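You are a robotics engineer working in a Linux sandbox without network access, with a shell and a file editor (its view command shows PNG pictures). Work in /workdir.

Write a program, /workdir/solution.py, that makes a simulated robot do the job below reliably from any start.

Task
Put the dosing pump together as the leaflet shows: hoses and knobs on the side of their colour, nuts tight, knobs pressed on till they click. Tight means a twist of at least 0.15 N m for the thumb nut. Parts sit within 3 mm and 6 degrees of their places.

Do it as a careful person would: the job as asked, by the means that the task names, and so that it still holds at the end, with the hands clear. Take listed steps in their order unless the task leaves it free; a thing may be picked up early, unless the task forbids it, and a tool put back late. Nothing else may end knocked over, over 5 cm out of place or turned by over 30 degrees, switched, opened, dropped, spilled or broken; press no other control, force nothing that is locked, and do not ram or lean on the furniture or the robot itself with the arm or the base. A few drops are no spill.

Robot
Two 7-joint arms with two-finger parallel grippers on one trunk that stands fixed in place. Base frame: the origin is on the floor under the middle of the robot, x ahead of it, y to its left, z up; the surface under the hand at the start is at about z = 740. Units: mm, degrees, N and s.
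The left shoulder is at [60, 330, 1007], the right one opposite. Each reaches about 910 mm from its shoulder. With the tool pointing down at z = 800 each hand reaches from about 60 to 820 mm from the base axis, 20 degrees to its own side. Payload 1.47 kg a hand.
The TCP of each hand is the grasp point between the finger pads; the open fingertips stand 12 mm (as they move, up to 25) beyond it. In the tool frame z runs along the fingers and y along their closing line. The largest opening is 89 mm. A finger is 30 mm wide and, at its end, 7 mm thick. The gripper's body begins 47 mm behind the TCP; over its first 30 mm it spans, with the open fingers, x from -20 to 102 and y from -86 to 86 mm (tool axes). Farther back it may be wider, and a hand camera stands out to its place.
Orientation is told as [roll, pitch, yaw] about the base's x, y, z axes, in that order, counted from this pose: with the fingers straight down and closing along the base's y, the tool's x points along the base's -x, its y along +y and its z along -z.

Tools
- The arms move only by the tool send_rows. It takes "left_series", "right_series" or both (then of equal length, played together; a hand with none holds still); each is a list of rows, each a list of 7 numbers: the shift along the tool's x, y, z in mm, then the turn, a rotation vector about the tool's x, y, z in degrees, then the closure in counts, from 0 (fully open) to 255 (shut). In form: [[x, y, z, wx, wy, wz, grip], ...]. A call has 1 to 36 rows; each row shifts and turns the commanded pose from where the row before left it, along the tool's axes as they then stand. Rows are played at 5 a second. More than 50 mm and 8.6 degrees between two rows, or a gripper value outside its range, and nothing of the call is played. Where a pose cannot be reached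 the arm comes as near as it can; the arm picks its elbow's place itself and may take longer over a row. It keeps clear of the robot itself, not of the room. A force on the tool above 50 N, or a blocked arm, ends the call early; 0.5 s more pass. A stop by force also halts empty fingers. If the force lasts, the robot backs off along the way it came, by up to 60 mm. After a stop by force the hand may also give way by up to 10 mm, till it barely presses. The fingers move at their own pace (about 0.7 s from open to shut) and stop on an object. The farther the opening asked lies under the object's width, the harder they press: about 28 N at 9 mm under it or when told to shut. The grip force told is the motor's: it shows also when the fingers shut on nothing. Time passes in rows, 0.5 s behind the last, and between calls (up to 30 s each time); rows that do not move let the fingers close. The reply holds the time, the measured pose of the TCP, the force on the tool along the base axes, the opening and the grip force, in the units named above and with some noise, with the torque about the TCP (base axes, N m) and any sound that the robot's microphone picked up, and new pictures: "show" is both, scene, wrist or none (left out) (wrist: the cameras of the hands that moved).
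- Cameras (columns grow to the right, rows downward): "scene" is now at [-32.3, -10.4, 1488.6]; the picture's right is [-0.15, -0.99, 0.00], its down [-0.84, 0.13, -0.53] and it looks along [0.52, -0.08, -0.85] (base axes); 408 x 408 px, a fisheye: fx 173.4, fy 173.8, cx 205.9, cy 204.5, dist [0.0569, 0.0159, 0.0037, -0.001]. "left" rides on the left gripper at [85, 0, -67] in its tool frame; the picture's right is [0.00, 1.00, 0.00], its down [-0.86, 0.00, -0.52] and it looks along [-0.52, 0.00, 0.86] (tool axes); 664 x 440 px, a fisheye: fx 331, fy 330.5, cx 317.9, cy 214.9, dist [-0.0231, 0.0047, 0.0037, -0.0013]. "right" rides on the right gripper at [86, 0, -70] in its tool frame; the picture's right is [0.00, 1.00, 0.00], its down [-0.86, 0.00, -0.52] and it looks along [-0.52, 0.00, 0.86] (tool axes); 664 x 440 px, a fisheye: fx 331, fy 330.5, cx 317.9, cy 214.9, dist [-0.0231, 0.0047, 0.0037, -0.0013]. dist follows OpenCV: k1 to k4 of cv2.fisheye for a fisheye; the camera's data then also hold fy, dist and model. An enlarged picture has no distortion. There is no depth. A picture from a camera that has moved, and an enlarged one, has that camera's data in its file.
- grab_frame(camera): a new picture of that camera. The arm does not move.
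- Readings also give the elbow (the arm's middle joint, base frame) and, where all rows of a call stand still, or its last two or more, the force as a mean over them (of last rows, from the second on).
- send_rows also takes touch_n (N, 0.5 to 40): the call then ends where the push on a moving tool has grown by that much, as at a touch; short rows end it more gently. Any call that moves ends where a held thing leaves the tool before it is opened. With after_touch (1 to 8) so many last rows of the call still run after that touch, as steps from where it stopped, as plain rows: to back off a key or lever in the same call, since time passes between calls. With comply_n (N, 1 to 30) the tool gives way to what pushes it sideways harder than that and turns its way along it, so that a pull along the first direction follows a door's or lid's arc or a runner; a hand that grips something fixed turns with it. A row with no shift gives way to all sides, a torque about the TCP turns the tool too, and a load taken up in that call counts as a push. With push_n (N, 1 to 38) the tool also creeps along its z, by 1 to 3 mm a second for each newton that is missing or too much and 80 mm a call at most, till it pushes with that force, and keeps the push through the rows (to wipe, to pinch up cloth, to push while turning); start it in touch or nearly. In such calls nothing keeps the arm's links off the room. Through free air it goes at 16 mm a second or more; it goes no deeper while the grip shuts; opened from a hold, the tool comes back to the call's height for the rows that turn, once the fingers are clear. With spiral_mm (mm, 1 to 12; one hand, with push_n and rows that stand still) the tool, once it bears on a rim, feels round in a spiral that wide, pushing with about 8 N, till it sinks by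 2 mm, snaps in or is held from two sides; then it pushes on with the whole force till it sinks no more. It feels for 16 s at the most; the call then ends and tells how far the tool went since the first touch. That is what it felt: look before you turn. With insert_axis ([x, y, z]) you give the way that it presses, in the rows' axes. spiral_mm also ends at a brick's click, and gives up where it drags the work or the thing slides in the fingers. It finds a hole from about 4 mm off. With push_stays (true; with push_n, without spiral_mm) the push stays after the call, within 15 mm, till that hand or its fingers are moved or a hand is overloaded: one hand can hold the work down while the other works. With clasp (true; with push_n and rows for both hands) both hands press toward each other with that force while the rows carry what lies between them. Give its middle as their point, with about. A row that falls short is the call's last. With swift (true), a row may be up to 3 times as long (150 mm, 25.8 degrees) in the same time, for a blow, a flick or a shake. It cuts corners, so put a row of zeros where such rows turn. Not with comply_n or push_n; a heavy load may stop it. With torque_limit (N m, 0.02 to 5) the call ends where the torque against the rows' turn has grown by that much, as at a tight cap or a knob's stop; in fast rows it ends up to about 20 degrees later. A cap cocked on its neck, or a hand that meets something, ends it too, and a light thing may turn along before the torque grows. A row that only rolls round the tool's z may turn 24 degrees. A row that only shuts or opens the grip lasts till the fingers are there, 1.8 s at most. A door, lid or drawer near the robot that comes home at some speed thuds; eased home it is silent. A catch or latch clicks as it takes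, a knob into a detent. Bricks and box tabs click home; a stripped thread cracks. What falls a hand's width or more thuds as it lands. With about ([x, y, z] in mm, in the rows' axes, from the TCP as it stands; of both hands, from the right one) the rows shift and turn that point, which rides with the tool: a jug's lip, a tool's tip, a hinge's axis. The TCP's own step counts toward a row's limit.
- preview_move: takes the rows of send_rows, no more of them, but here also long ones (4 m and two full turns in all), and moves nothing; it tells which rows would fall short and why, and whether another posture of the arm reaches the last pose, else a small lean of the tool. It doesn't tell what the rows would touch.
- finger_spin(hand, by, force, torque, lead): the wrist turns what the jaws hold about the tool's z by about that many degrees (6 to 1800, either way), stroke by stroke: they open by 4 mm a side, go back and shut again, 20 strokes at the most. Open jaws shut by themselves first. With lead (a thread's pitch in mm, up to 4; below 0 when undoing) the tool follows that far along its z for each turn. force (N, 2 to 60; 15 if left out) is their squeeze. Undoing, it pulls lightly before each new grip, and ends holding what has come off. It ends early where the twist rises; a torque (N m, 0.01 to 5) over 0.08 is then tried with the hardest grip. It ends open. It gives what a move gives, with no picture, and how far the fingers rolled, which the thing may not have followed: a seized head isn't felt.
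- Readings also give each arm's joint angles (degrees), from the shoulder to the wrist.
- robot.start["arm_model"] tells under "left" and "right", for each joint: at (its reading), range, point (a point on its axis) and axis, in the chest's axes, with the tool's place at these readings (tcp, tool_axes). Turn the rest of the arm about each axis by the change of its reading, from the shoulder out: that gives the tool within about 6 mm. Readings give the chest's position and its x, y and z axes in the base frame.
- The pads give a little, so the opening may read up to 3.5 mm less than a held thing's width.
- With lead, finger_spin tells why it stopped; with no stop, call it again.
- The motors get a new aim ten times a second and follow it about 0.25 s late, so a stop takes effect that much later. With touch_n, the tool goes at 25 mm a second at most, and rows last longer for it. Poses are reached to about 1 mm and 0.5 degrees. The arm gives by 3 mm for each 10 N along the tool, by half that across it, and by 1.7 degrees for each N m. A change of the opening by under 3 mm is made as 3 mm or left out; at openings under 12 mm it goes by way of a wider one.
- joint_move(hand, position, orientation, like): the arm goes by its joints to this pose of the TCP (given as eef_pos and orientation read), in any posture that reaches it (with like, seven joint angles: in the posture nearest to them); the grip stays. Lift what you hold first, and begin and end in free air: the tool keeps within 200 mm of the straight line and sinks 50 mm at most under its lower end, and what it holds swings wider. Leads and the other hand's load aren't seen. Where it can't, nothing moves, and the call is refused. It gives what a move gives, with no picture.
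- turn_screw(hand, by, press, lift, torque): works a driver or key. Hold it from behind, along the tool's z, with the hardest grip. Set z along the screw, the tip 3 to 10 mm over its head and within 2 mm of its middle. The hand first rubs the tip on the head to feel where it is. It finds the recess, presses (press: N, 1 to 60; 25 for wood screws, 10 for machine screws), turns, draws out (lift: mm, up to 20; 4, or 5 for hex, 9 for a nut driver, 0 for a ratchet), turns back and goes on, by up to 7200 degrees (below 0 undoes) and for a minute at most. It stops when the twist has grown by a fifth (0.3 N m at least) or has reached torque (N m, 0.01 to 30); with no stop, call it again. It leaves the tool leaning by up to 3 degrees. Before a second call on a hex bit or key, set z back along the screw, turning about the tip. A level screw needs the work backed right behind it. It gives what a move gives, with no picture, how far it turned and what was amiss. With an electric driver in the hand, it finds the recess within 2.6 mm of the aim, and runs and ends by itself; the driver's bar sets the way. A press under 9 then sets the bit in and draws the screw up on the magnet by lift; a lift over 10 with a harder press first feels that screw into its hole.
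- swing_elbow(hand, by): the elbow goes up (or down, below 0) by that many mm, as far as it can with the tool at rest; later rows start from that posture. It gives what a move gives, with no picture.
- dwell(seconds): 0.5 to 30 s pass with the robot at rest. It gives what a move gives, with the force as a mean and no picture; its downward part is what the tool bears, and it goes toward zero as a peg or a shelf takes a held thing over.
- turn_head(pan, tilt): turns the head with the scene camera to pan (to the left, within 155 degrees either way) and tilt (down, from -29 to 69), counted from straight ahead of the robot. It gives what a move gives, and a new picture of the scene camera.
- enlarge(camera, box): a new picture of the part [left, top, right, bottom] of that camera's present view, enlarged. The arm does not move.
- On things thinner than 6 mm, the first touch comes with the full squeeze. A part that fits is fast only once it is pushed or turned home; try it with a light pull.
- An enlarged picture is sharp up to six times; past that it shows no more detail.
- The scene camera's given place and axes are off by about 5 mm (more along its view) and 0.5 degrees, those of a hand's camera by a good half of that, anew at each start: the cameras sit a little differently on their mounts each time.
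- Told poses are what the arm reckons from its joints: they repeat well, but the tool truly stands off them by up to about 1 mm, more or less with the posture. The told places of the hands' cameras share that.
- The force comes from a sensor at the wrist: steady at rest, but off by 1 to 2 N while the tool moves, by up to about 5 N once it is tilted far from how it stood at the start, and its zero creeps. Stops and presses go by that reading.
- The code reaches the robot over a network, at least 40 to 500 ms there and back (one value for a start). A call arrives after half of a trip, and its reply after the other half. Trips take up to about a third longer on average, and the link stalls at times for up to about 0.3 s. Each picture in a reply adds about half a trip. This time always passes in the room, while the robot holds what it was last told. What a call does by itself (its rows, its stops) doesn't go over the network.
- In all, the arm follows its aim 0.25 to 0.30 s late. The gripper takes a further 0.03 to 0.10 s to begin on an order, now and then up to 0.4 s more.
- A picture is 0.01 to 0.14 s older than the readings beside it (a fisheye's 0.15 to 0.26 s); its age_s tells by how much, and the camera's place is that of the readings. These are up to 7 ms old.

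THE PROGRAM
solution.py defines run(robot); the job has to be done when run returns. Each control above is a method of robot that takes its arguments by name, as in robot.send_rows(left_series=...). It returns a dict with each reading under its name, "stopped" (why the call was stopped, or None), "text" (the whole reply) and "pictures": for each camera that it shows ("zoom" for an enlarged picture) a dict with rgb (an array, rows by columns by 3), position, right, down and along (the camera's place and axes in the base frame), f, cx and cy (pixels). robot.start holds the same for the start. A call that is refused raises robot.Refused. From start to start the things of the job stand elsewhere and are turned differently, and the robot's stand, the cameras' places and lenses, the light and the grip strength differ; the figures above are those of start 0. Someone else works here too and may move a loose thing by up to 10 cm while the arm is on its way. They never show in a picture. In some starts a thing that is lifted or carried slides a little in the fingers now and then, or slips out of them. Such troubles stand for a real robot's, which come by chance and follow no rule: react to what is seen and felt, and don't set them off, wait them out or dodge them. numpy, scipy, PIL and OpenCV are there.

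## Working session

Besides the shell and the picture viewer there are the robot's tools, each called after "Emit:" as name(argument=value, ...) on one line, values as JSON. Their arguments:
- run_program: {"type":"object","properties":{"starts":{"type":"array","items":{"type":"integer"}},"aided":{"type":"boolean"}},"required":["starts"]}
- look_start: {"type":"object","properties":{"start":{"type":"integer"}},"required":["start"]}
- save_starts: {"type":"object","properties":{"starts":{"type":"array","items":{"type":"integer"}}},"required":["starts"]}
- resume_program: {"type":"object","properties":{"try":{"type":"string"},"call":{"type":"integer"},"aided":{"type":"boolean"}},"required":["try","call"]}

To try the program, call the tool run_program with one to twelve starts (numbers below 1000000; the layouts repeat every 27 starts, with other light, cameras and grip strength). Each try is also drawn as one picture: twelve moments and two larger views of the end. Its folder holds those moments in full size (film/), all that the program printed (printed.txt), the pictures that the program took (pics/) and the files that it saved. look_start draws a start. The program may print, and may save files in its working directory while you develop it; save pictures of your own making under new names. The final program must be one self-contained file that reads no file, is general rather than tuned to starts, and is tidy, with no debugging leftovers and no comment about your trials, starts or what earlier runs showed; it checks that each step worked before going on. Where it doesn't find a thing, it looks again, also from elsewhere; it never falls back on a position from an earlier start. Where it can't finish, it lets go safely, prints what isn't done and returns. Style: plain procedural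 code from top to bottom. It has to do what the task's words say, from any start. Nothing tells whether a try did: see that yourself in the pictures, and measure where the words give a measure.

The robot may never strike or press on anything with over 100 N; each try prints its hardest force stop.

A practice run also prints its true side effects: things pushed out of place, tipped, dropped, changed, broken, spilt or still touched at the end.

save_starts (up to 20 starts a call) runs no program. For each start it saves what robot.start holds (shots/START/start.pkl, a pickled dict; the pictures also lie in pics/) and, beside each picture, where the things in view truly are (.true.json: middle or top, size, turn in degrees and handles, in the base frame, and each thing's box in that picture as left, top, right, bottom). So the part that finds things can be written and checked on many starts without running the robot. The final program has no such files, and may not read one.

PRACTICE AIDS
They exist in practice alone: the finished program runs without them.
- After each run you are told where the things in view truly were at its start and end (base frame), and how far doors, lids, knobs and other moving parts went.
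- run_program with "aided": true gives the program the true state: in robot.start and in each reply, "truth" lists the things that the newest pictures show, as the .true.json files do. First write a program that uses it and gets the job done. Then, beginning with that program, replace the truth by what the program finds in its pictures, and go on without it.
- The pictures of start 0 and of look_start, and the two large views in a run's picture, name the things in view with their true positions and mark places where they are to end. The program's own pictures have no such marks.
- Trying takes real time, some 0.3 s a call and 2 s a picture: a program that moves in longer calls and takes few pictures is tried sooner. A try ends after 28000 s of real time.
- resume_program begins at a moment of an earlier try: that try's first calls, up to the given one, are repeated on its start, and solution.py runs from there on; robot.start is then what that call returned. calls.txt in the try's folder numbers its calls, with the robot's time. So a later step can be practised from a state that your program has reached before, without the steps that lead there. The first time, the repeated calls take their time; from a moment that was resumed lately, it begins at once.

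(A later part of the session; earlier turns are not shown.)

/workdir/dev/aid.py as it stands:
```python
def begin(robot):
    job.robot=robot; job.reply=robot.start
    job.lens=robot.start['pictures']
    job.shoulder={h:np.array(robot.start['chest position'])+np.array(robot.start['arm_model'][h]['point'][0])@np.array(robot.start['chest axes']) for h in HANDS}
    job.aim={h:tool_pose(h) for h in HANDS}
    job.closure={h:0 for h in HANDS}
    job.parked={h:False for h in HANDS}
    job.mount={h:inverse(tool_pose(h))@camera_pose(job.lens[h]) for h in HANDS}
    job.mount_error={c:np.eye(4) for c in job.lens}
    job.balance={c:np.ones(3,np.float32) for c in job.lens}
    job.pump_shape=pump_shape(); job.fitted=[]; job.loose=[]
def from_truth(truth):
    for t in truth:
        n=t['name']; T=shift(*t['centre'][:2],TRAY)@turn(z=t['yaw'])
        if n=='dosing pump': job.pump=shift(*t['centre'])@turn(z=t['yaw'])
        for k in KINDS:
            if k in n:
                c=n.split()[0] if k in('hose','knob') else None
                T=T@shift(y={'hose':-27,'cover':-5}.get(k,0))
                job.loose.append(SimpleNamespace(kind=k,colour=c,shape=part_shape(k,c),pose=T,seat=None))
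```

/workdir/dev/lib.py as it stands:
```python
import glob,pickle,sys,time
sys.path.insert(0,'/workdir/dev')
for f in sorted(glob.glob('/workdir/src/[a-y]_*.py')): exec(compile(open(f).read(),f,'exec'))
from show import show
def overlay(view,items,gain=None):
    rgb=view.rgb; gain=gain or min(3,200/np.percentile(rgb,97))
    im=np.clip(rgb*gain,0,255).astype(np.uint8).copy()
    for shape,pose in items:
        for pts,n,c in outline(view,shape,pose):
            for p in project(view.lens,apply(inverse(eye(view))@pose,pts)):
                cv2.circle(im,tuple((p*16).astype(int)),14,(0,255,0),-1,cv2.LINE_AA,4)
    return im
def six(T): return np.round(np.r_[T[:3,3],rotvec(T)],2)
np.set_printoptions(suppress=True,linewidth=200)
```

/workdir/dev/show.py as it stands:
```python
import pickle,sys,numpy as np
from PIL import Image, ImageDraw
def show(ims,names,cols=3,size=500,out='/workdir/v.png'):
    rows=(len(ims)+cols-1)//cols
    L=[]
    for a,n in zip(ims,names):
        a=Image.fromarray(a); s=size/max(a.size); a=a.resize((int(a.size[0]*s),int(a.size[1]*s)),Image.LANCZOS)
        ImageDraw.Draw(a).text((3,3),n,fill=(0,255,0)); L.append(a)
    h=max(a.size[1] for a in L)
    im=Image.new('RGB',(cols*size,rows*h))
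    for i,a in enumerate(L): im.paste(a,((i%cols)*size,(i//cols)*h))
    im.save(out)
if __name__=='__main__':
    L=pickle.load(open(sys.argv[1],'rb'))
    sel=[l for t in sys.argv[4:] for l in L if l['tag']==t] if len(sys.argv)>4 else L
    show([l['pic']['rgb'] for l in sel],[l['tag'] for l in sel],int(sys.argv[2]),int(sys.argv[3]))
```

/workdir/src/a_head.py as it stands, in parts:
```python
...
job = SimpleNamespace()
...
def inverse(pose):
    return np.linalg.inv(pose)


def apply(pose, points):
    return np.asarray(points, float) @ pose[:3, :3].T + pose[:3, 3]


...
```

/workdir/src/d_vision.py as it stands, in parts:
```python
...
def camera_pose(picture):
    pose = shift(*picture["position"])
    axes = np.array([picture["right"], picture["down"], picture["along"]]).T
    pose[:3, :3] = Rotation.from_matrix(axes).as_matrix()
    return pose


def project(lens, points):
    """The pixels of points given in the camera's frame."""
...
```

Emit:
run_program(starts=[18,12,25,7,8,15,19,22,28,29,33,36], aided=true)

```text
start 18: the program ran to its end; ended at 28 s after 19 calls; force stops 0; side effects: none; picture: runs/013_start18/film.png
truly, at the start (base frame, mm): dosing pump middle [697.0, -44.0, 792.0], turned -103.0 degrees; pump rotor middle [611.0, 188.0, 756.0], turned -98.0 degrees; pump roller middle [600.0, 256.0, 753.0], turned -98.0 degrees; pump roller middle [649.0, 249.0, 753.0], turned -98.0 degrees; yellow pump hose middle [729.0, 188.0, 755.0], turned -98.0 degrees; pump cover middle [747.0, 301.0, 765.0], turned -98.0 degrees; pump rotor middle [615.0, -250.0, 756.0], turned -90.0 degrees; pump roller middle [595.0, -315.0, 753.0], turned -90.0 degrees; pump roller middle [645.0, -315.0, 753.0], turned -90.0 degrees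; blue pump hose middle [732.0, -265.0, 755.0], turned -90.0 degrees; pump cover middle [735.0, -380.0, 765.0], turned -90.0 degrees; thumb nut middle [611.0, 304.0, 750.0], turned -98.0 degrees; yellow speed knob middle [653.0, 349.0, 753.0], turned -98.0 degrees; thumb nut middle [600.0, -365.0, 750.0], turned -90.0 degrees; blue speed knob middle [635.0, -415.0, 753.0], turned -90.0 degrees; brown detergent tray middle [685.0, 254.0, 746.0], turned -98.0 degrees
truly, at the end (base frame, mm): dosing pump middle [697.0, -44.0, 792.0], turned -103.0 degrees; pump rotor middle [611.0, 188.0, 756.0], turned -98.0 degrees; pump roller middle [600.0, 256.0, 753.0], turned -98.0 degrees; pump roller middle [649.0, 249.0, 753.0], turned -98.0 degrees; yellow pump hose middle [729.0, 188.0, 755.0], turned -98.0 degrees; pump cover middle [747.0, 301.0, 765.0], turned -98.0 degrees; pump rotor middle [615.0, -250.0, 756.0], turned -90.0 degrees; pump roller middle [595.0, -315.0, 753.0], turned -90.0 degrees; pump roller middle [645.0, -315.0, 753.0], turned -90.0 degrees; blue pump hose middle [732.0, -265.0, 755.0], turned -90.0 degrees; pump cover middle [735.0, -380.0, 765.0], turned -90.0 degrees; thumb nut middle [611.0, 304.0, 750.0], turned -98.0 degrees; yellow speed knob middle [653.0, 349.0, 753.0], turned -98.0 degrees; thumb nut middle [600.0, -365.0, 750.0], turned -90.0 degrees; blue speed knob middle [635.0, -415.0, 753.0], turned -90.0 degrees; pump leaflet middle [958.0, -62.0, 873.0], turned -97.0 degrees

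start 12: the program ran to its end; ended at 26 s after 19 calls; force stops 0; side effects: none; picture: runs/013_start12/film.png
truly, at the start (base frame, mm): dosing pump middle [733.0, -89.0, 792.0], turned -92.0 degrees; pump rotor middle [665.0, 120.0, 756.0], turned -90.0 degrees; pump roller middle [645.0, 185.0, 753.0], turned -90.0 degrees; pump roller middle [695.0, 185.0, 753.0], turned -90.0 degrees; yellow pump hose middle [782.0, 135.0, 755.0], turned -90.0 degrees; pump cover middle [785.0, 250.0, 765.0], turned -90.0 degrees; pump rotor middle [667.0, -309.0, 756.0], turned -86.0 degrees; pump roller middle [653.0, -375.0, 753.0], turned -86.0 degrees; pump roller middle [702.0, -372.0, 753.0], turned -86.0 degrees; blue pump hose middle [786.0, -315.0, 755.0], turned -86.0 degrees; pump cover middle [797.0, -429.0, 765.0], turned -86.0 degrees; thumb nut middle [650.0, 235.0, 750.0], turned -90.0 degrees; yellow speed knob middle [685.0, 285.0, 753.0], turned -90.0 degrees; thumb nut middle [661.0, -425.0, 750.0], turned -86.0 degrees; blue speed knob middle [700.0, -472.0, 753.0], turned -86.0 degrees; brown detergent tray middle [730.0, 195.0, 746.0], turned -90.0 degrees
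truly, at the end (base frame, mm): dosing pump middle [733.0, -89.0, 792.0], turned -92.0 degrees; pump rotor middle [665.0, 120.0, 756.0], turned -90.0 degrees; pump roller middle [645.0, 185.0, 753.0], turned -90.0 degrees; pump roller middle [695.0, 185.0, 753.0], turned -90.0 degrees; yellow pump hose middle [782.0, 135.0, 755.0], turned -90.0 degrees; pump cover middle [785.0, 250.0, 765.0], turned -90.0 degrees; pump rotor middle [667.0, -309.0, 756.0], turned -86.0 degrees; pump roller middle [653.0, -375.0, 753.0], turned -86.0 degrees; pump roller middle [702.0, -372.0, 753.0], turned -86.0 degrees; blue pump hose middle [786.0, -315.0, 755.0], turned -86.0 degrees; pump cover middle [797.0, -429.0, 765.0], turned -86.0 degrees; thumb nut middle [650.0, 235.0, 750.0], turned -90.0 degrees; yellow speed knob middle [685.0, 285.0, 753.0], turned -90.0 degrees; thumb nut middle [661.0, -425.0, 750.0], turned -86.0 degrees; blue speed knob middle [700.0, -472.0, 753.0], turned -86.0 degrees; pump leaflet middle [998.0, -136.0, 873.0], turned -88.0 degrees

start 25: the program ran to its end; ended at 28 s after 19 calls; force stops 0; side effects: none; picture: runs/013_start25/film.png
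truly, at the start (base frame, mm): dosing pump middle [669.0, 69.0, 792.0], turned 31.0 degrees; pump rotor middle [665.0, 270.0, 756.0], turned -90.0 degrees; pump roller middle [645.0, 335.0, 753.0], turned -90.0 degrees; pump roller middle [695.0, 335.0, 753.0], turned -90.0 degrees; yellow pump hose middle [782.0, 285.0, 755.0], turned -90.0 degrees; pump cover middle [785.0, 400.0, 765.0], turned -90.0 degrees; pump rotor middle [670.0, -155.0, 756.0], turned -93.0 degrees; pump roller middle [646.0, -219.0, 753.0], turned -93.0 degrees; pump roller middle [696.0, -222.0, 753.0], turned -93.0 degrees; blue pump hose middle [786.0, -177.0, 755.0], turned -93.0 degrees; pump cover middle [782.0, -292.0, 765.0], turned -93.0 degrees; thumb nut middle [650.0, 385.0, 750.0], turned -90.0 degrees; yellow speed knob middle [685.0, 435.0, 753.0], turned -90.0 degrees; thumb nut middle [648.0, -269.0, 750.0], turned -93.0 degrees; blue speed knob middle [680.0, -321.0, 753.0], turned -93.0 degrees; new cartridge middle [685.0, -710.0, 764.0], turned -90.0 degrees
truly, at the end (base frame, mm): dosing pump middle [669.0, 69.0, 792.0], turned 31.0 degrees; pump rotor middle [665.0, 270.0, 756.0], turned -90.0 degrees; pump roller middle [645.0, 335.0, 753.0], turned -90.0 degrees; pump roller middle [695.0, 335.0, 753.0], turned -90.0 degrees; yellow pump hose middle [782.0, 285.0, 755.0], turned -90.0 degrees; pump cover middle [785.0, 400.0, 765.0], turned -90.0 degrees; pump rotor middle [670.0, -155.0, 756.0], turned -93.0 degrees; pump roller middle [646.0, -219.0, 753.0], turned -93.0 degrees; pump roller middle [696.0, -222.0, 753.0], turned -93.0 degrees; blue pump hose middle [786.0, -177.0, 755.0], turned -93.0 degrees; pump cover middle [782.0, -292.0, 765.0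], turned -93.0 degrees; thumb nut middle [650.0, 385.0, 750.0], turned -90.0 degrees; yellow speed knob middle [685.0, 435.0, 753.0], turned -90.0 degrees; thumb nut middle [648.0, -269.0, 750.0], turned -93.0 degrees; blue speed knob middle [680.0, -321.0, 753.0], turned -93.0 degrees; brown rinse aid tray middle [731.0, -234.0, 746.0], turned -93.0 degrees

start 7: the program ran to its end; ended at 32 s after 19 calls; force stops 0; side effects: none; picture: runs/013_start7/film.png
truly, at the start (base frame, mm): dosing pump middle [664.0, -85.0, 792.0], turned 102.0 degrees; pump rotor middle [615.0, 120.0, 756.0], turned -90.0 degrees; pump roller middle [595.0, 185.0, 753.0], turned -90.0 degrees; pump roller middle [645.0, 185.0, 753.0], turned -90.0 degrees; yellow pump hose middle [732.0, 135.0, 755.0], turned -90.0 degrees; pump cover middle [735.0, 250.0, 765.0], turned -90.0 degrees; pump rotor middle [615.0, -315.0, 756.0], turned -85.0 degrees; pump roller middle [601.0, -382.0, 753.0], turned -85.0 degrees; pump roller middle [651.0, -377.0, 753.0], turned -85.0 degrees; blue pump hose middle [733.0, -320.0, 755.0], turned -85.0 degrees; pump cover middle [746.0, -434.0, 765.0], turned -85.0 degrees; thumb nut middle [600.0, 235.0, 750.0], turned -90.0 degrees; yellow speed knob middle [635.0, 285.0, 753.0], turned -90.0 degrees; thumb nut middle [610.0, -431.0, 750.0], turned -85.0 degrees; blue speed knob middle [649.0, -478.0, 753.0], turned -85.0 degrees
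truly, at the end (base frame, mm): dosing pump middle [664.0, -85.0, 792.0], turned 102.0 degrees; pump rotor middle [615.0, 120.0, 756.0], turned -90.0 degrees; pump roller middle [595.0, 185.0, 753.0], turned -90.0 degrees; pump roller middle [645.0, 185.0, 753.0], turned -90.0 degrees; yellow pump hose middle [732.0, 135.0, 755.0], turned -90.0 degrees; pump cover middle [735.0, 250.0, 765.0], turned -90.0 degrees; pump rotor middle [615.0, -315.0, 756.0], turned -85.0 degrees; pump roller middle [601.0, -382.0, 753.0], turned -85.0 degrees; pump roller middle [651.0, -377.0, 753.0], turned -85.0 degrees; blue pump hose middle [733.0, -320.0, 755.0], turned -85.0 degrees; pump cover middle [746.0, -434.0, 765.0], turned -85.0 degrees; thumb nut middle [600.0, 235.0, 750.0], turned -90.0 degrees; yellow speed knob middle [635.0, 285.0, 753.0], turned -90.0 degrees; thumb nut middle [610.0, -431.0, 750.0], turned -85.0 degrees; blue speed knob middle [649.0, -478.0, 753.0], turned -85.0 degrees; pump leaflet middle [950.0, -51.0, 873.0], turned -87.0 degrees

start 8: the program ran to its end; ended at 24 s after 19 calls; force stops 0; side effects: none; picture: runs/013_start8/film.png
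truly, at the start (base frame, mm): dosing pump middle [686.0, -145.0, 792.0], turned -88.0 degrees; pump rotor middle [617.0, 80.0, 756.0], turned -91.0 degrees; pump roller middle [598.0, 145.0, 753.0], turned -91.0 degrees; pump roller middle [648.0, 144.0, 753.0], turned -91.0 degrees; yellow pump hose middle [735.0, 93.0, 755.0], turned -91.0 degrees; pump cover middle [739.0, 208.0, 765.0], turned -91.0 degrees; pump rotor middle [615.0, -350.0, 756.0], turned -90.0 degrees; pump roller middle [595.0, -415.0, 753.0], turned -90.0 degrees; pump roller middle [645.0, -415.0, 753.0], turned -90.0 degrees; blue pump hose middle [732.0, -365.0, 755.0], turned -90.0 degrees; pump cover middle [735.0, -480.0, 765.0], turned -90.0 degrees; thumb nut middle [604.0, 195.0, 750.0], turned -91.0 degrees; yellow speed knob middle [640.0, 245.0, 753.0], turned -91.0 degrees; thumb nut middle [600.0, -465.0, 750.0], turned -90.0 degrees; blue speed knob middle [635.0, -515.0, 753.0], turned -90.0 degrees
truly, at the end (base frame, mm): dosing pump middle [686.0, -145.0, 792.0], turned -88.0 degrees; pump rotor middle [617.0, 80.0, 756.0], turned -91.0 degrees; pump roller middle [598.0, 145.0, 753.0], turned -91.0 degrees; pump roller middle [648.0, 144.0, 753.0], turned -91.0 degrees; yellow pump hose middle [735.0, 93.0, 755.0], turned -91.0 degrees; pump cover middle [739.0, 208.0, 765.0], turned -91.0 degrees; pump rotor middle [615.0, -350.0, 756.0], turned -90.0 degrees; pump roller middle [595.0, -415.0, 753.0], turned -90.0 degrees; pump roller middle [645.0, -415.0, 753.0], turned -90.0 degrees; blue pump hose middle [732.0, -365.0, 755.0], turned -90.0 degrees; pump cover middle [735.0, -480.0, 765.0], turned -90.0 degrees; thumb nut middle [604.0, 195.0, 750.0],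 turned -91.0 degrees; yellow speed knob middle [640.0, 245.0, 753.0], turned -91.0 degrees; thumb nut middle [600.0, -465.0, 750.0], turned -90.0 degrees; blue speed knob middle [635.0, -515.0, 753.0], turned -90.0 degrees; brown rinse aid tray middle [680.0, -425.0, 746.0], turned -90.0 degrees

start 15: the program ran to its end; ended at 30 s after 19 calls; force stops 0; side effects: none; picture: runs/013_start15/film.png
truly, at the start (base frame, mm): dosing pump middle [652.0, 11.0, 792.0], turned 29.0 degrees; pump rotor middle [565.0, 220.0, 756.0], turned -90.0 degrees; pump roller middle [545.0, 285.0, 753.0], turned -90.0 degrees; pump roller middle [595.0, 285.0, 753.0], turned -90.0 degrees; yellow pump hose middle [682.0, 235.0, 755.0], turned -90.0 degrees; pump cover middle [685.0, 350.0, 765.0], turned -90.0 degrees; pump rotor middle [562.0, -216.0, 756.0], turned -87.0 degrees; pump roller middle [545.0, -282.0, 753.0], turned -87.0 degrees; pump roller middle [594.0, -280.0, 753.0], turned -87.0 degrees; blue pump hose middle [679.0, -226.0, 755.0], turned -87.0 degrees; pump cover middle [687.0, -341.0, 765.0], turned -87.0 degrees; thumb nut middle [550.0, 335.0, 750.0], turned -90.0 degrees; yellow speed knob middle [585.0, 385.0, 753.0], turned -90.0 degrees; thumb nut middle [552.0, -332.0, 750.0], turned -87.0 degrees; blue speed knob middle [589.0, -380.0, 753.0], turned -87.0 degrees; brown detergent tray middle [630.0, 295.0, 746.0], turned -90.0 degrees
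truly, at the end (base frame, mm): dosing pump middle [652.0, 11.0, 792.0], turned 29.0 degrees; pump rotor middle [565.0, 220.0, 756.0], turned -90.0 degrees; pump roller middle [545.0, 285.0, 753.0], turned -90.0 degrees; pump roller middle [595.0, 285.0, 753.0], turned -90.0 degrees; yellow pump hose middle [682.0, 235.0, 755.0], turned -90.0 degrees; pump cover middle [685.0, 350.0, 765.0], turned -90.0 degrees; pump rotor middle [562.0, -216.0, 756.0], turned -87.0 degrees; pump roller middle [545.0, -282.0, 753.0], turned -87.0 degrees; pump roller middle [594.0, -280.0, 753.0], turned -87.0 degrees; blue pump hose middle [679.0, -226.0, 755.0], turned -87.0 degrees; pump cover middle [687.0, -341.0, 765.0], turned -87.0 degrees; thumb nut middle [550.0, 335.0, 750.0], turned -90.0 degrees; yellow speed knob middle [585.0, 385.0, 753.0], turned -90.0 degrees; thumb nut middle [552.0, -332.0, 750.0], turned -87.0 degrees; blue speed knob middle [589.0, -380.0, 753.0], turned -87.0 degrees; pump leaflet middle [936.0, 39.0, 873.0], turned -91.0 degrees

start 19: the program ran to its end; ended at 31 s after 19 calls; force stops 0; side effects: none; picture: runs/013_start19/film.png
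truly, at the start (base frame, mm): dosing pump middle [591.0, -146.0, 792.0], turned 164.0 degrees; pump rotor middle [568.0, 81.0, 756.0], turned -93.0 degrees; pump roller middle [552.0, 147.0, 753.0], turned -93.0 degrees; pump roller middle [602.0, 145.0, 753.0], turned -93.0 degrees; yellow pump hose middle [686.0, 90.0, 755.0], turned -93.0 degrees; pump cover middle [695.0, 205.0, 765.0], turned -93.0 degrees; pump rotor middle [578.0, -359.0, 756.0], turned -99.0 degrees; pump roller middle [549.0, -420.0, 753.0], turned -99.0 degrees; pump roller middle [598.0, -428.0, 753.0], turned -99.0 degrees; blue pump hose middle [692.0, -392.0, 755.0], turned -99.0 degrees; pump cover middle [677.0, -506.0, 765.0], turned -99.0 degrees; thumb nut middle [559.0, 197.0, 750.0], turned -93.0 degrees; yellow speed knob middle [597.0, 245.0, 753.0], turned -93.0 degrees; thumb nut middle [546.0, -470.0, 750.0], turned -99.0 degrees; blue speed knob middle [573.0, -525.0, 753.0], turned -99.0 degrees; brown detergent tray middle [637.0, 153.0, 746.0], turned -93.0 degrees
truly, at the end (base frame, mm): dosing pump middle [591.0, -146.0, 792.0], turned 164.0 degrees; pump rotor middle [568.0, 81.0, 756.0], turned -93.0 degrees; pump roller middle [552.0, 147.0, 753.0], turned -93.0 degrees; pump roller middle [602.0, 145.0, 753.0], turned -93.0 degrees; yellow pump hose middle [686.0, 90.0, 755.0], turned -93.0 degrees; pump cover middle [695.0, 205.0, 765.0], turned -93.0 degrees; pump rotor middle [578.0, -359.0, 756.0], turned -99.0 degrees; pump roller middle [549.0, -420.0, 753.0], turned -99.0 degrees; pump roller middle [598.0, -428.0, 753.0], turned -99.0 degrees; blue pump hose middle [692.0, -392.0, 755.0], turned -99.0 degrees; pump cover middle [677.0, -506.0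, 765.0], turned -99.0 degrees; thumb nut middle [559.0, 197.0, 750.0], turned -93.0 degrees; yellow speed knob middle [597.0, 245.0, 753.0], turned -93.0 degrees; thumb nut middle [546.0, -470.0, 750.0], turned -99.0 degrees; blue speed knob middle [573.0, -525.0, 753.0], turned -99.0 degrees; brown rinse aid tray middle [631.0, -443.0, 746.0], turned -99.0 degrees

start 22: the program ran to its end; ended at 23 s after 19 calls; force stops 0; side effects: none; picture: runs/013_start22/film.png
truly, at the start (base frame, mm): dosing pump middle [567.0, 51.0, 792.0], turned 76.0 degrees; pump rotor middle [561.0, 281.0, 756.0], turned -94.0 degrees; pump roller middle [545.0, 347.0, 753.0], turned -94.0 degrees; pump roller middle [595.0, 344.0, 753.0], turned -94.0 degrees; yellow pump hose middle [679.0, 288.0, 755.0], turned -94.0 degrees; pump cover middle [689.0, 403.0, 765.0], turned -94.0 degrees; pump rotor middle [565.0, -150.0, 756.0], turned -90.0 degrees; pump roller middle [545.0, -215.0, 753.0], turned -90.0 degrees; pump roller middle [595.0, -215.0, 753.0], turned -90.0 degrees; blue pump hose middle [682.0, -165.0, 755.0], turned -90.0 degrees; pump cover middle [685.0, -280.0, 765.0], turned -90.0 degrees; thumb nut middle [553.0, 397.0, 750.0], turned -94.0 degrees; yellow speed knob middle [592.0, 444.0, 753.0], turned -94.0 degrees; thumb nut middle [550.0, -265.0, 750.0], turned -90.0 degrees; blue speed knob middle [585.0, -315.0, 753.0], turned -90.0 degrees; brown rinse aid tray middle [630.0, -225.0, 746.0], turned -90.0 degrees
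truly, at the end (base frame, mm): dosing pump middle [567.0, 51.0, 792.0], turned 76.0 degrees; pump rotor middle [561.0, 281.0, 756.0], turned -94.0 degrees; pump roller middle [545.0, 347.0, 753.0], turned -94.0 degrees; pump roller middle [595.0, 344.0, 753.0], turned -94.0 degrees; yellow pump hose middle [679.0, 288.0, 755.0], turned -94.0 degrees; pump cover middle [689.0, 403.0, 765.0], turned -94.0 degrees; pump rotor middle [565.0, -150.0, 756.0], turned -90.0 degrees; pump roller middle [545.0, -215.0, 753.0], turned -90.0 degrees; pump roller middle [595.0, -215.0, 753.0], turned -90.0 degrees; blue pump hose middle [682.0, -165.0, 755.0], turned -90.0 degrees; pump cover middle [685.0, -280.0, 765.0], turned -90.0 degrees; thumb nut middle [553.0, 397.0, 750.0], turned -94.0 degrees; yellow speed knob middle [592.0, 444.0, 753.0], turned -94.0 degrees; thumb nut middle [550.0, -265.0, 750.0], turned -90.0 degrees; blue speed knob middle [585.0, -315.0, 753.0], turned -90.0 degrees; brown rinse aid tray middle [630.0, -225.0, 746.0], turned -90.0 degrees

start 28: the program ran to its end; ended at 32 s after 19 calls; force stops 0; side effects: none; picture: runs/013_start28/film.png
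truly, at the start (base frame, mm): dosing pump middle [578.0, -50.0, 792.0], turned -14.0 degrees; pump rotor middle [565.0, 170.0, 756.0], turned -90.0 degrees; pump roller middle [545.0, 235.0, 753.0], turned -90.0 degrees; pump roller middle [595.0, 235.0, 753.0], turned -90.0 degrees; yellow pump hose middle [682.0, 185.0, 755.0], turned -90.0 degrees; pump cover middle [685.0, 300.0, 765.0], turned -90.0 degrees; pump rotor middle [571.0, -265.0, 756.0], turned -88.0 degrees; pump roller middle [553.0, -331.0, 753.0], turned -88.0 degrees; pump roller middle [603.0, -329.0, 753.0], turned -88.0 degrees; blue pump hose middle [689.0, -277.0, 755.0], turned -88.0 degrees; pump cover middle [695.0, -391.0, 765.0], turned -88.0 degrees; thumb nut middle [550.0, 285.0, 750.0], turned -90.0 degrees; yellow speed knob middle [585.0, 335.0, 753.0], turned -90.0 degrees; thumb nut middle [560.0, -381.0, 750.0], turned -88.0 degrees; blue speed knob middle [596.0, -430.0, 753.0], turned -88.0 degrees; brown rinse aid tray middle [638.0, -338.0, 746.0], turned -88.0 degrees
truly, at the end (base frame, mm): dosing pump middle [578.0, -50.0, 792.0], turned -14.0 degrees; pump rotor middle [565.0, 170.0, 756.0], turned -90.0 degrees; pump roller middle [545.0, 235.0, 753.0], turned -90.0 degrees; pump roller middle [595.0, 235.0, 753.0], turned -90.0 degrees; yellow pump hose middle [682.0, 185.0, 755.0], turned -90.0 degrees; pump cover middle [685.0, 300.0, 765.0], turned -90.0 degrees; pump rotor middle [571.0, -265.0, 756.0], turned -88.0 degrees; pump roller middle [553.0, -331.0, 753.0], turned -88.0 degrees; pump roller middle [603.0, -329.0, 753.0], turned -88.0 degrees; blue pump hose middle [689.0, -277.0, 755.0], turned -88.0 degrees; pump cover middle [695.0, -391.0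, 765.0], turned -88.0 degrees; thumb nut middle [550.0, 285.0, 750.0], turned -90.0 degrees; yellow speed knob middle [585.0, 335.0, 753.0], turned -90.0 degrees; thumb nut middle [560.0, -381.0, 750.0], turned -88.0 degrees; blue speed knob middle [596.0, -430.0, 753.0], turned -88.0 degrees; brown rinse aid tray middle [638.0, -338.0, 746.0], turned -88.0 degrees

start 29: the program ran to its end; ended at 26 s after 19 calls; force stops 0; side effects: none; picture: runs/013_start29/film.png
truly, at the start (base frame, mm): dosing pump middle [596.0, -93.0, 792.0], turned -10.0 degrees; pump rotor middle [578.0, 115.0, 756.0], turned -85.0 degrees; pump roller middle [553.0, 179.0, 753.0], turned -85.0 degrees; pump roller middle [603.0, 183.0, 753.0], turned -85.0 degrees; yellow pump hose middle [694.0, 140.0, 755.0], turned -85.0 degrees; pump cover middle [687.0, 255.0, 765.0], turned -85.0 degrees; pump rotor middle [565.0, -300.0, 756.0], turned -90.0 degrees; pump roller middle [545.0, -365.0, 753.0], turned -90.0 degrees; pump roller middle [595.0, -365.0, 753.0], turned -90.0 degrees; blue pump hose middle [682.0, -315.0, 755.0], turned -90.0 degrees; pump cover middle [685.0, -430.0, 765.0], turned -90.0 degrees; thumb nut middle [554.0, 229.0, 750.0], turned -85.0 degrees; yellow speed knob middle [585.0, 282.0, 753.0], turned -85.0 degrees; thumb nut middle [550.0, -415.0, 750.0], turned -90.0 degrees; blue speed knob middle [585.0, -465.0, 753.0], turned -90.0 degrees; brown rinse aid tray middle [630.0, -375.0, 746.0], turned -90.0 degrees
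truly, at the end (base frame, mm): dosing pump middle [596.0, -93.0, 792.0], turned -10.0 degrees; pump rotor middle [578.0, 115.0, 756.0], turned -85.0 degrees; pump roller middle [553.0, 179.0, 753.0], turned -85.0 degrees; pump roller middle [603.0, 183.0, 753.0], turned -85.0 degrees; yellow pump hose middle [694.0, 140.0, 755.0], turned -85.0 degrees; pump cover middle [687.0, 255.0, 765.0], turned -85.0 degrees; pump rotor middle [565.0, -300.0, 756.0], turned -90.0 degrees; pump roller middle [545.0, -365.0, 753.0], turned -90.0 degrees; pump roller middle [595.0, -365.0, 753.0], turned -90.0 degrees; blue pump hose middle [682.0, -315.0, 755.0], turned -90.0 degrees; pump cover middle [685.0, -430.0, 765.0], turned -90.0 degrees; thumb nut middle [554.0, 229.0, 750.0], turned -85.0 degrees; yellow speed knob middle [585.0, 282.0, 753.0], turned -85.0 degrees; thumb nut middle [550.0, -415.0, 750.0], turned -90.0 degrees; blue speed knob middle [585.0, -465.0, 753.0], turned -90.0 degrees; brown rinse aid tray middle [630.0, -375.0, 746.0], turned -90.0 degrees

start 33: the program ran to its end; ended at 27 s after 19 calls; force stops 0; side effects: none; picture: runs/013_start33/film.png
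truly, at the start (base frame, mm): dosing pump middle [574.0, -87.0, 792.0], turned -89.0 degrees; pump rotor middle [517.0, 128.0, 756.0], turned -89.0 degrees; pump roller middle [496.0, 192.0, 753.0], turned -89.0 degrees; pump roller middle [546.0, 193.0, 753.0], turned -89.0 degrees; yellow pump hose middle [634.0, 144.0, 755.0], turned -89.0 degrees; pump cover middle [635.0, 259.0, 765.0], turned -89.0 degrees; pump rotor middle [515.0, -300.0, 756.0], turned -90.0 degrees; pump roller middle [495.0, -365.0, 753.0], turned -90.0 degrees; pump roller middle [545.0, -365.0, 753.0], turned -90.0 degrees; blue pump hose middle [632.0, -315.0, 755.0], turned -90.0 degrees; pump cover middle [635.0, -430.0, 765.0], turned -90.0 degrees; thumb nut middle [501.0, 242.0, 750.0], turned -89.0 degrees; yellow speed knob middle [535.0, 293.0, 753.0], turned -89.0 degrees; thumb nut middle [500.0, -415.0, 750.0], turned -90.0 degrees; blue speed knob middle [535.0, -465.0, 753.0], turned -90.0 degrees; brown detergent tray middle [581.0, 203.0, 746.0], turned -89.0 degrees
truly, at the end (base frame, mm): dosing pump middle [574.0, -87.0, 792.0], turned -89.0 degrees; pump rotor middle [517.0, 128.0, 756.0], turned -89.0 degrees; pump roller middle [496.0, 192.0, 753.0], turned -89.0 degrees; pump roller middle [546.0, 193.0, 753.0], turned -89.0 degrees; yellow pump hose middle [634.0, 144.0, 755.0], turned -89.0 degrees; pump cover middle [635.0, 259.0, 765.0], turned -89.0 degrees; pump rotor middle [515.0, -300.0, 756.0], turned -90.0 degrees; pump roller middle [495.0, -365.0, 753.0], turned -90.0 degrees; pump roller middle [545.0, -365.0, 753.0], turned -90.0 degrees; blue pump hose middle [632.0, -315.0, 755.0], turned -90.0 degrees; pump cover middle [635.0, -430.0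, 765.0], turned -90.0 degrees; thumb nut middle [501.0, 242.0, 750.0], turned -89.0 degrees; yellow speed knob middle [535.0, 293.0, 753.0], turned -89.0 degrees; thumb nut middle [500.0, -415.0, 750.0], turned -90.0 degrees; blue speed knob middle [535.0, -465.0, 753.0], turned -90.0 degrees; brown rinse aid tray middle [580.0, -375.0, 746.0], turned -90.0 degrees

start 36: the program ran to its end; ended at 25 s after 19 calls; force stops 0; side effects: none; picture: runs/013_start36/film.png
truly, at the start (base frame, mm): dosing pump middle [612.0, -92.0, 792.0], turned -41.0 degrees; pump rotor middle [615.0, 120.0, 756.0], turned -90.0 degrees; pump roller middle [595.0, 185.0, 753.0], turned -90.0 degrees; pump roller middle [645.0, 185.0, 753.0], turned -90.0 degrees; yellow pump hose middle [732.0, 135.0, 755.0], turned -90.0 degrees; pump cover middle [735.0, 250.0, 765.0], turned -90.0 degrees; pump rotor middle [615.0, -300.0, 756.0], turned -90.0 degrees; pump roller middle [595.0, -365.0, 753.0], turned -90.0 degrees; pump roller middle [645.0, -365.0, 753.0], turned -90.0 degrees; blue pump hose middle [732.0, -315.0, 755.0], turned -90.0 degrees; pump cover middle [735.0, -430.0, 765.0], turned -90.0 degrees; thumb nut middle [600.0, 235.0, 750.0], turned -90.0 degrees; yellow speed knob middle [635.0, 285.0, 753.0], turned -90.0 degrees; thumb nut middle [600.0, -415.0, 750.0], turned -90.0 degrees; blue speed knob middle [635.0, -465.0, 753.0], turned -90.0 degrees; brown detergent tray middle [680.0, 195.0, 746.0], turned -90.0 degrees
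truly, at the end (base frame, mm): dosing pump middle [612.0, -92.0, 792.0], turned -41.0 degrees; pump rotor middle [615.0, 120.0, 756.0], turned -90.0 degrees; pump roller middle [595.0, 185.0, 753.0], turned -90.0 degrees; pump roller middle [645.0, 185.0, 753.0], turned -90.0 degrees; yellow pump hose middle [732.0, 135.0, 755.0], turned -90.0 degrees; pump cover middle [735.0, 250.0, 765.0], turned -90.0 degrees; pump rotor middle [615.0, -300.0, 756.0], turned -90.0 degrees; pump roller middle [595.0, -365.0, 753.0], turned -90.0 degrees; pump roller middle [645.0, -365.0, 753.0], turned -90.0 degrees; blue pump hose middle [732.0, -315.0, 755.0], turned -90.0 degrees; pump cover middle [735.0, -430.0, 765.0], turned -90.0 degrees; thumb nut middle [600.0, 235.0, 750.0], turned -90.0 degrees; yellow speed knob middle [635.0, 285.0, 753.0], turned -90.0 degrees; thumb nut middle [600.0, -415.0, 750.0], turned -90.0 degrees; blue speed knob middle [635.0, -465.0, 753.0], turned -90.0 degrees; brown rinse aid tray middle [680.0, -375.0, 746.0], turned -90.0 degrees
```

```bash
cd /workdir; python3 - <<'E'
import pickle,glob,numpy as np,cv2
S=[18,12,25,7,19,29]
rows=[]
for s in S:
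    d=pickle.load(open(f'runs/013_start{s}/survey.pkl','rb'))
    ims=[p['rgb'] for p in d['head'][::-1]]+[d['wrist'][i][1]['rgb'][::-1,::-1] for i in (0,1,2)]
    rows.append(np.hstack([cv2.resize(i,(320,320),interpolation=cv2.INTER_AREA) for i in ims]))
cv2.imwrite('v.png',np.vstack(rows)[...,::-1])
E
```

```text
(no output)
```

View /workdir/v.png

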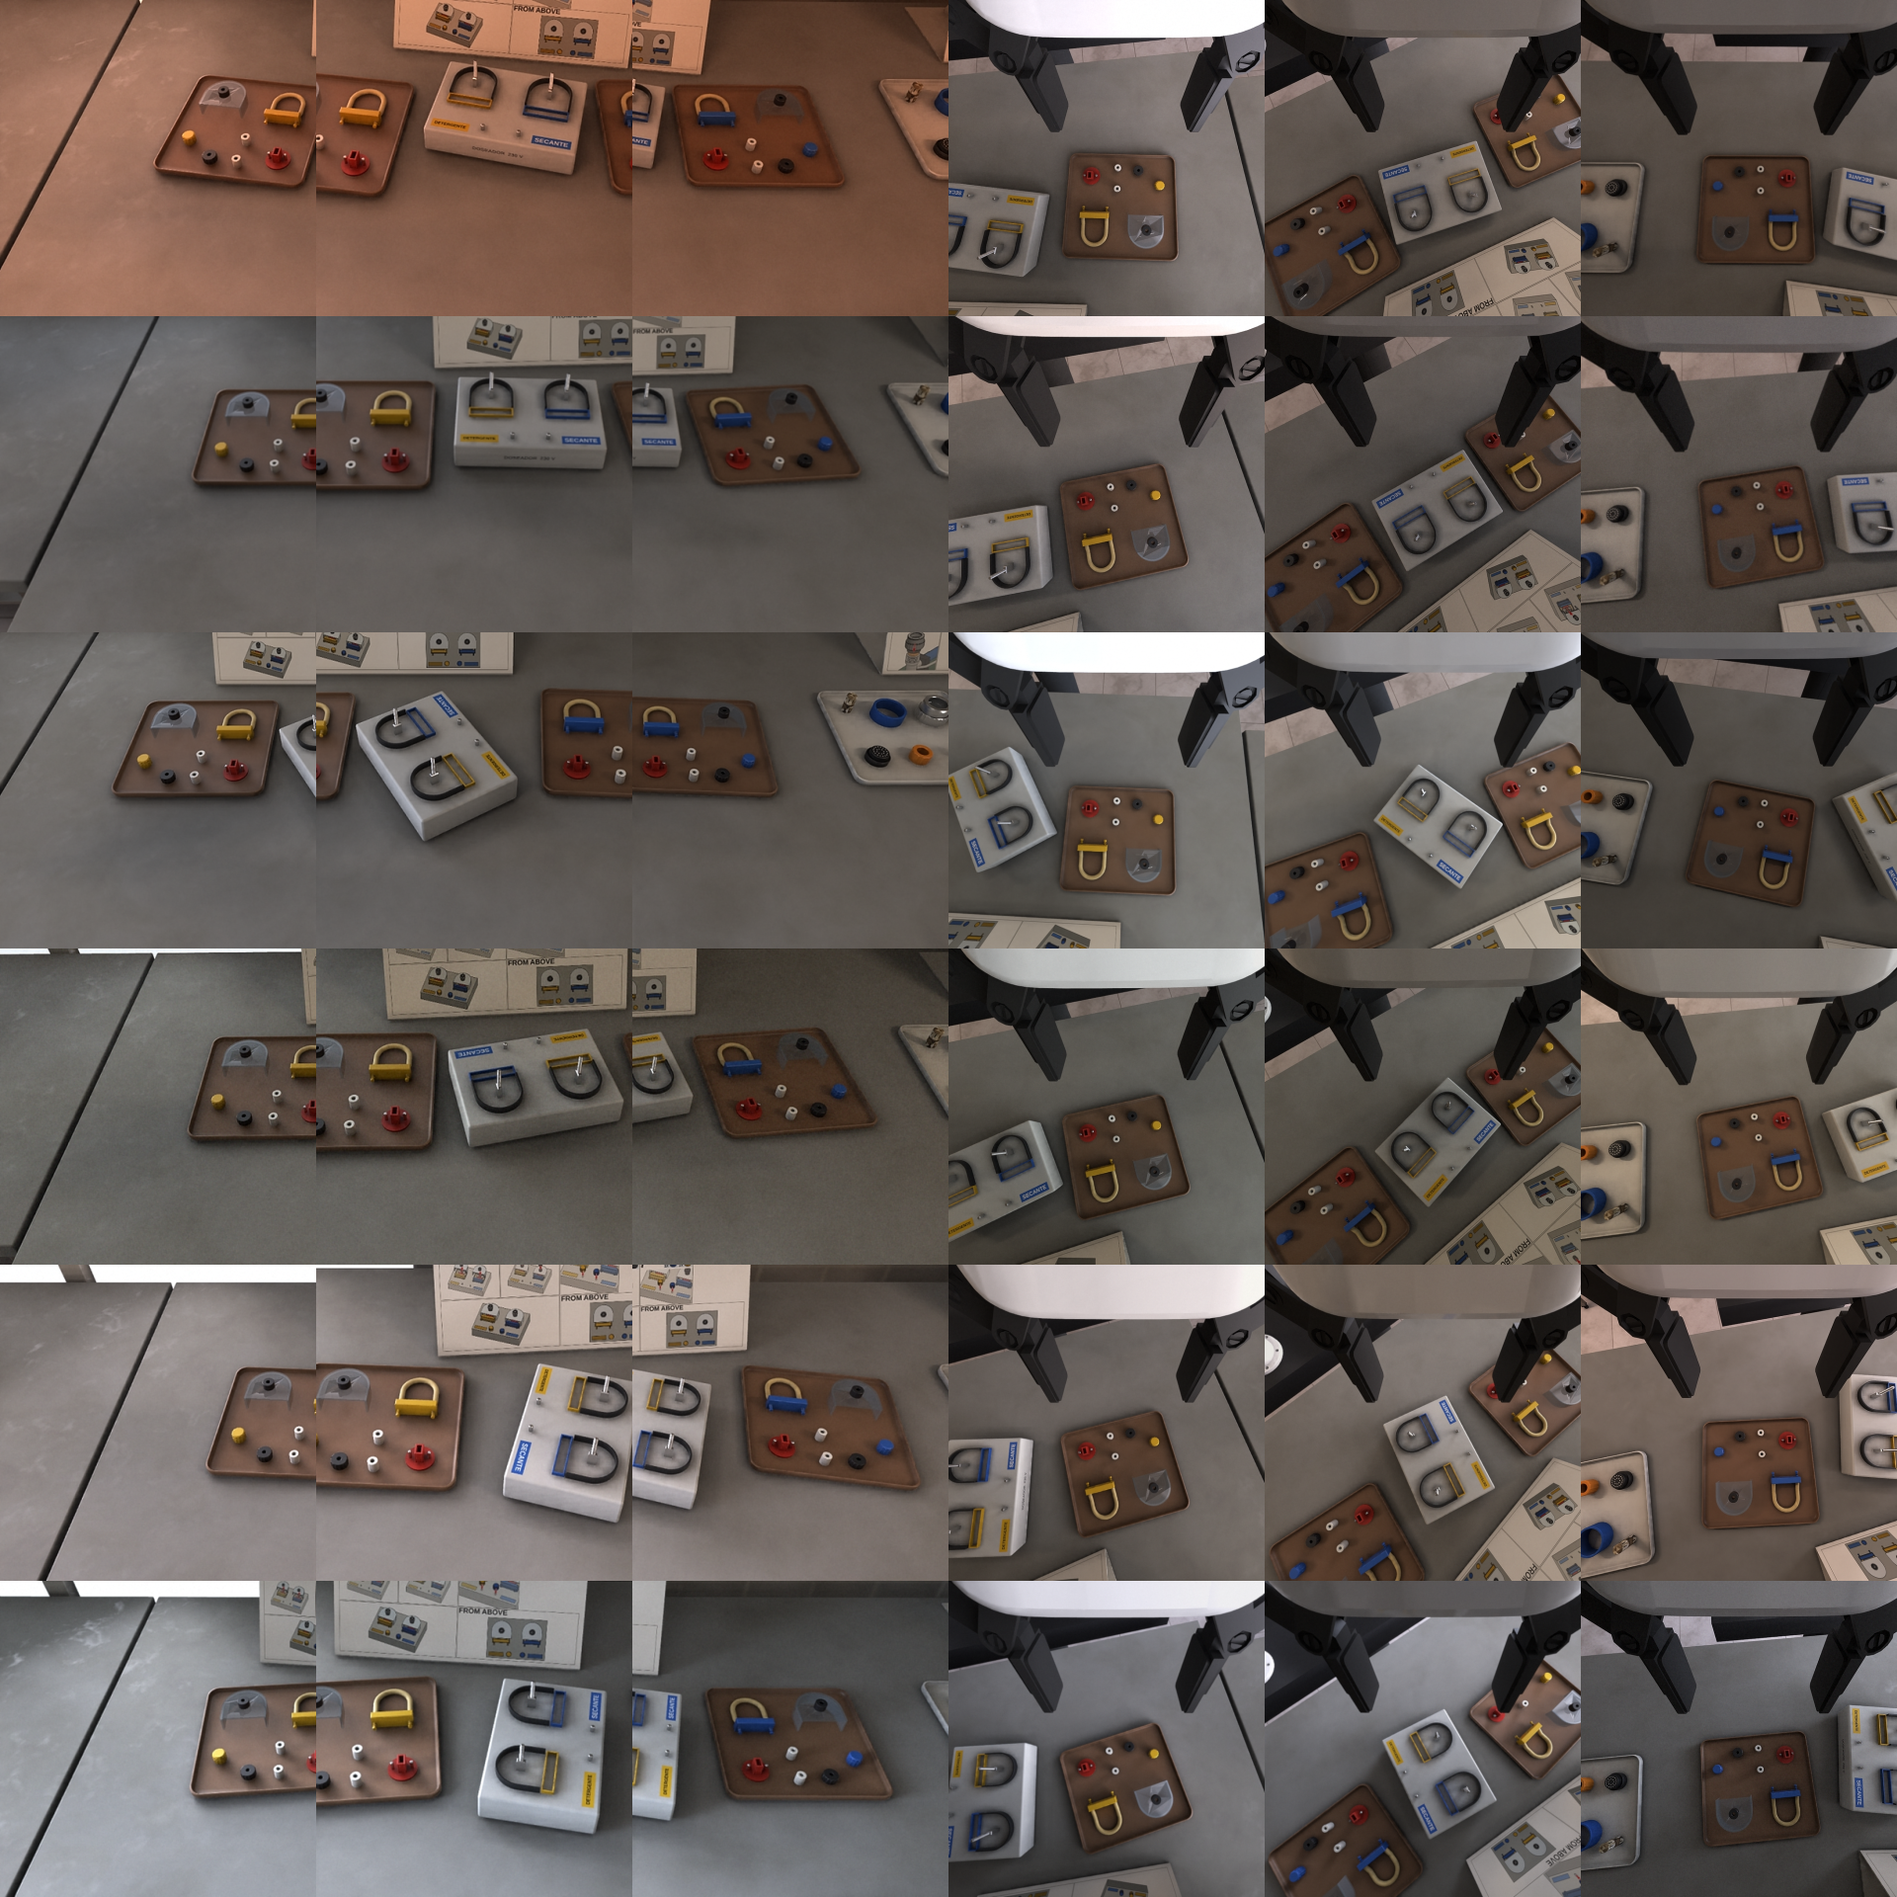

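```bash
cd /workdir; df -h . | tail -1; du -sh runs; cat > /tmp/col.py <<'E'
import sys; sys.path.insert(0,'/workdir/dev')
from lib import *
exec(open('/workdir/dev/aid.py').read())
from collections import defaultdict
st=defaultdict(list)
for f in glob.glob('runs/013_start*/survey.pkl'):
    d=pickle.load(open(f,'rb')); begin(SimpleNamespace(start=d['start'])); from_truth(d['start']['truth'])
    for pic in [w[1] for w in d['wrist']]+d['head']:
        rgb=pic['rgb'].astype(float)+4; L=np.log(cv2.GaussianBlur(rgb,(0,0),1)); ch=L[...,[0,2]]-L[...,[1]]
        ch-=np.median(ch.reshape(-1,2),0); g=L.mean(2)
        def at(p):
            px=project(pic,apply(inverse(camera_pose(pic)),p)).round().astype(int)
            if np.all(px>20) and px[0]<rgb.shape[1]-20 and px[1]<rgb.shape[0]*(.66 if rgb.shape[0]>500 else .95): return px[1],px[0]
        if rgb.shape[0]<500: continue
        for p in job.loose:
            pts={'rotor':[('red',[0,16,3])],'roller':[('white',[5,0,18])],'hose':[(p.colour,[0,0,24]),('beige',[27,25,12])],'cover':[('boss',[7,0,42]),('clear',[22,0,29]),('clear',[-22,0,29])],'nut':[('nut',[8,0,13]),('tray',[0,-30,0])],'knob':[(p.colour,[0,0,18])]}[p.kind]
            for n,q in pts:
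                a=at(apply(p.pose,q))
                if a: st[n].append([*ch[a],g[a]-np.median(g[max(a[0]-40,0):a[0]+40,max(a[1]-40,0):a[1]+40])])
        for n,q in (('deck',[0,30,0]),('ylab',[-52,-64,0]),('blab',[52,-64,0])):
            a=at(apply(job.pump,q))
            if a: st[n].append([*ch[a],g[a]-np.median(g)])
for n,v in st.items(): print(n,len(v),*[np.round(np.percentile(np.array(v)[:,i],[10,25,50,75,90]),2) for i in range(3)])
E
python3 /tmp/col.py; python3 -c "
from PIL import Image
a=Image.open('/workdir/runs/008_start12/film.png'); print(a.size); a.crop((0,a.size[1]*5//10,a.size[0],a.size[1])).save('/workdir/v.png')"
```

```text
/dev/vda        252G  2.5G   79G   4% /
1014M	runs
red 72 [0.99 1.02 1.07 1.16 1.26] [-0.16 -0.13 -0.09 -0.05 -0.03] [-0.44 -0.29 -0.24 -0.17 -0.09]
white 136 [-0.02 -0.01  0.01  0.08  0.15] [-0.12 -0.05 -0.01  0.01  0.02] [-0.12  0.06  0.63  0.87  0.97]
yellow 49 [0.17 0.19 0.21 0.23 0.24] [-1.34 -1.26 -1.04 -0.94 -0.85] [0.37 0.41 0.43 0.46 0.47]
beige 69 [0.07 0.09 0.13 0.16 0.24] [-0.38 -0.35 -0.31 -0.23 -0.2 ] [-0.14  0.08  0.46  0.69  0.8 ]
boss 40 [-0.04 -0.03 -0.01  0.01  0.06] [-0.01  0.04  0.06  0.07  0.08] [-1.25 -0.76 -0.62 -0.29  0.08]
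clear 88 [-0.02 -0.    0.02  0.04  0.05] [-0.02 -0.01  0.01  0.04  0.06] [-0.12 -0.06  0.02  0.07  0.18]
nut 51 [-0.03 -0.01  0.01  0.11  0.17] [-0.11 -0.06  0.03  0.06  0.08] [-0.67 -0.6  -0.5  -0.33 -0.2 ]
tray 46 [0.22 0.23 0.25 0.25 0.27] [-0.23 -0.22 -0.2  -0.18 -0.17] [-0.28 -0.14 -0.05 -0.01  0.  ]
deck 37 [-0.03 -0.02 -0.02 -0.01 -0.  ] [-0.    0.01  0.02  0.03  0.03] [0.06 0.15 0.34 0.44 0.56]
ylab 37 [0.15 0.18 0.2  0.22 0.23] [-1.28 -1.2  -1.08 -0.8  -0.56] [-0.35 -0.26  0.08  0.22  0.33]
blab 39 [-0.44 -0.37 -0.2  -0.1  -0.08] [0.19 0.25 0.35 0.53 0.6 ] [-0.36 -0.16  0.17  0.35  0.6 ]
blue 66 [-0.57 -0.56 -0.53 -0.5  -0.45] [0.59 0.61 0.63 0.64 0.65] [0.03 0.07 0.11 0.18 0.24]
(1280, 1000)
```

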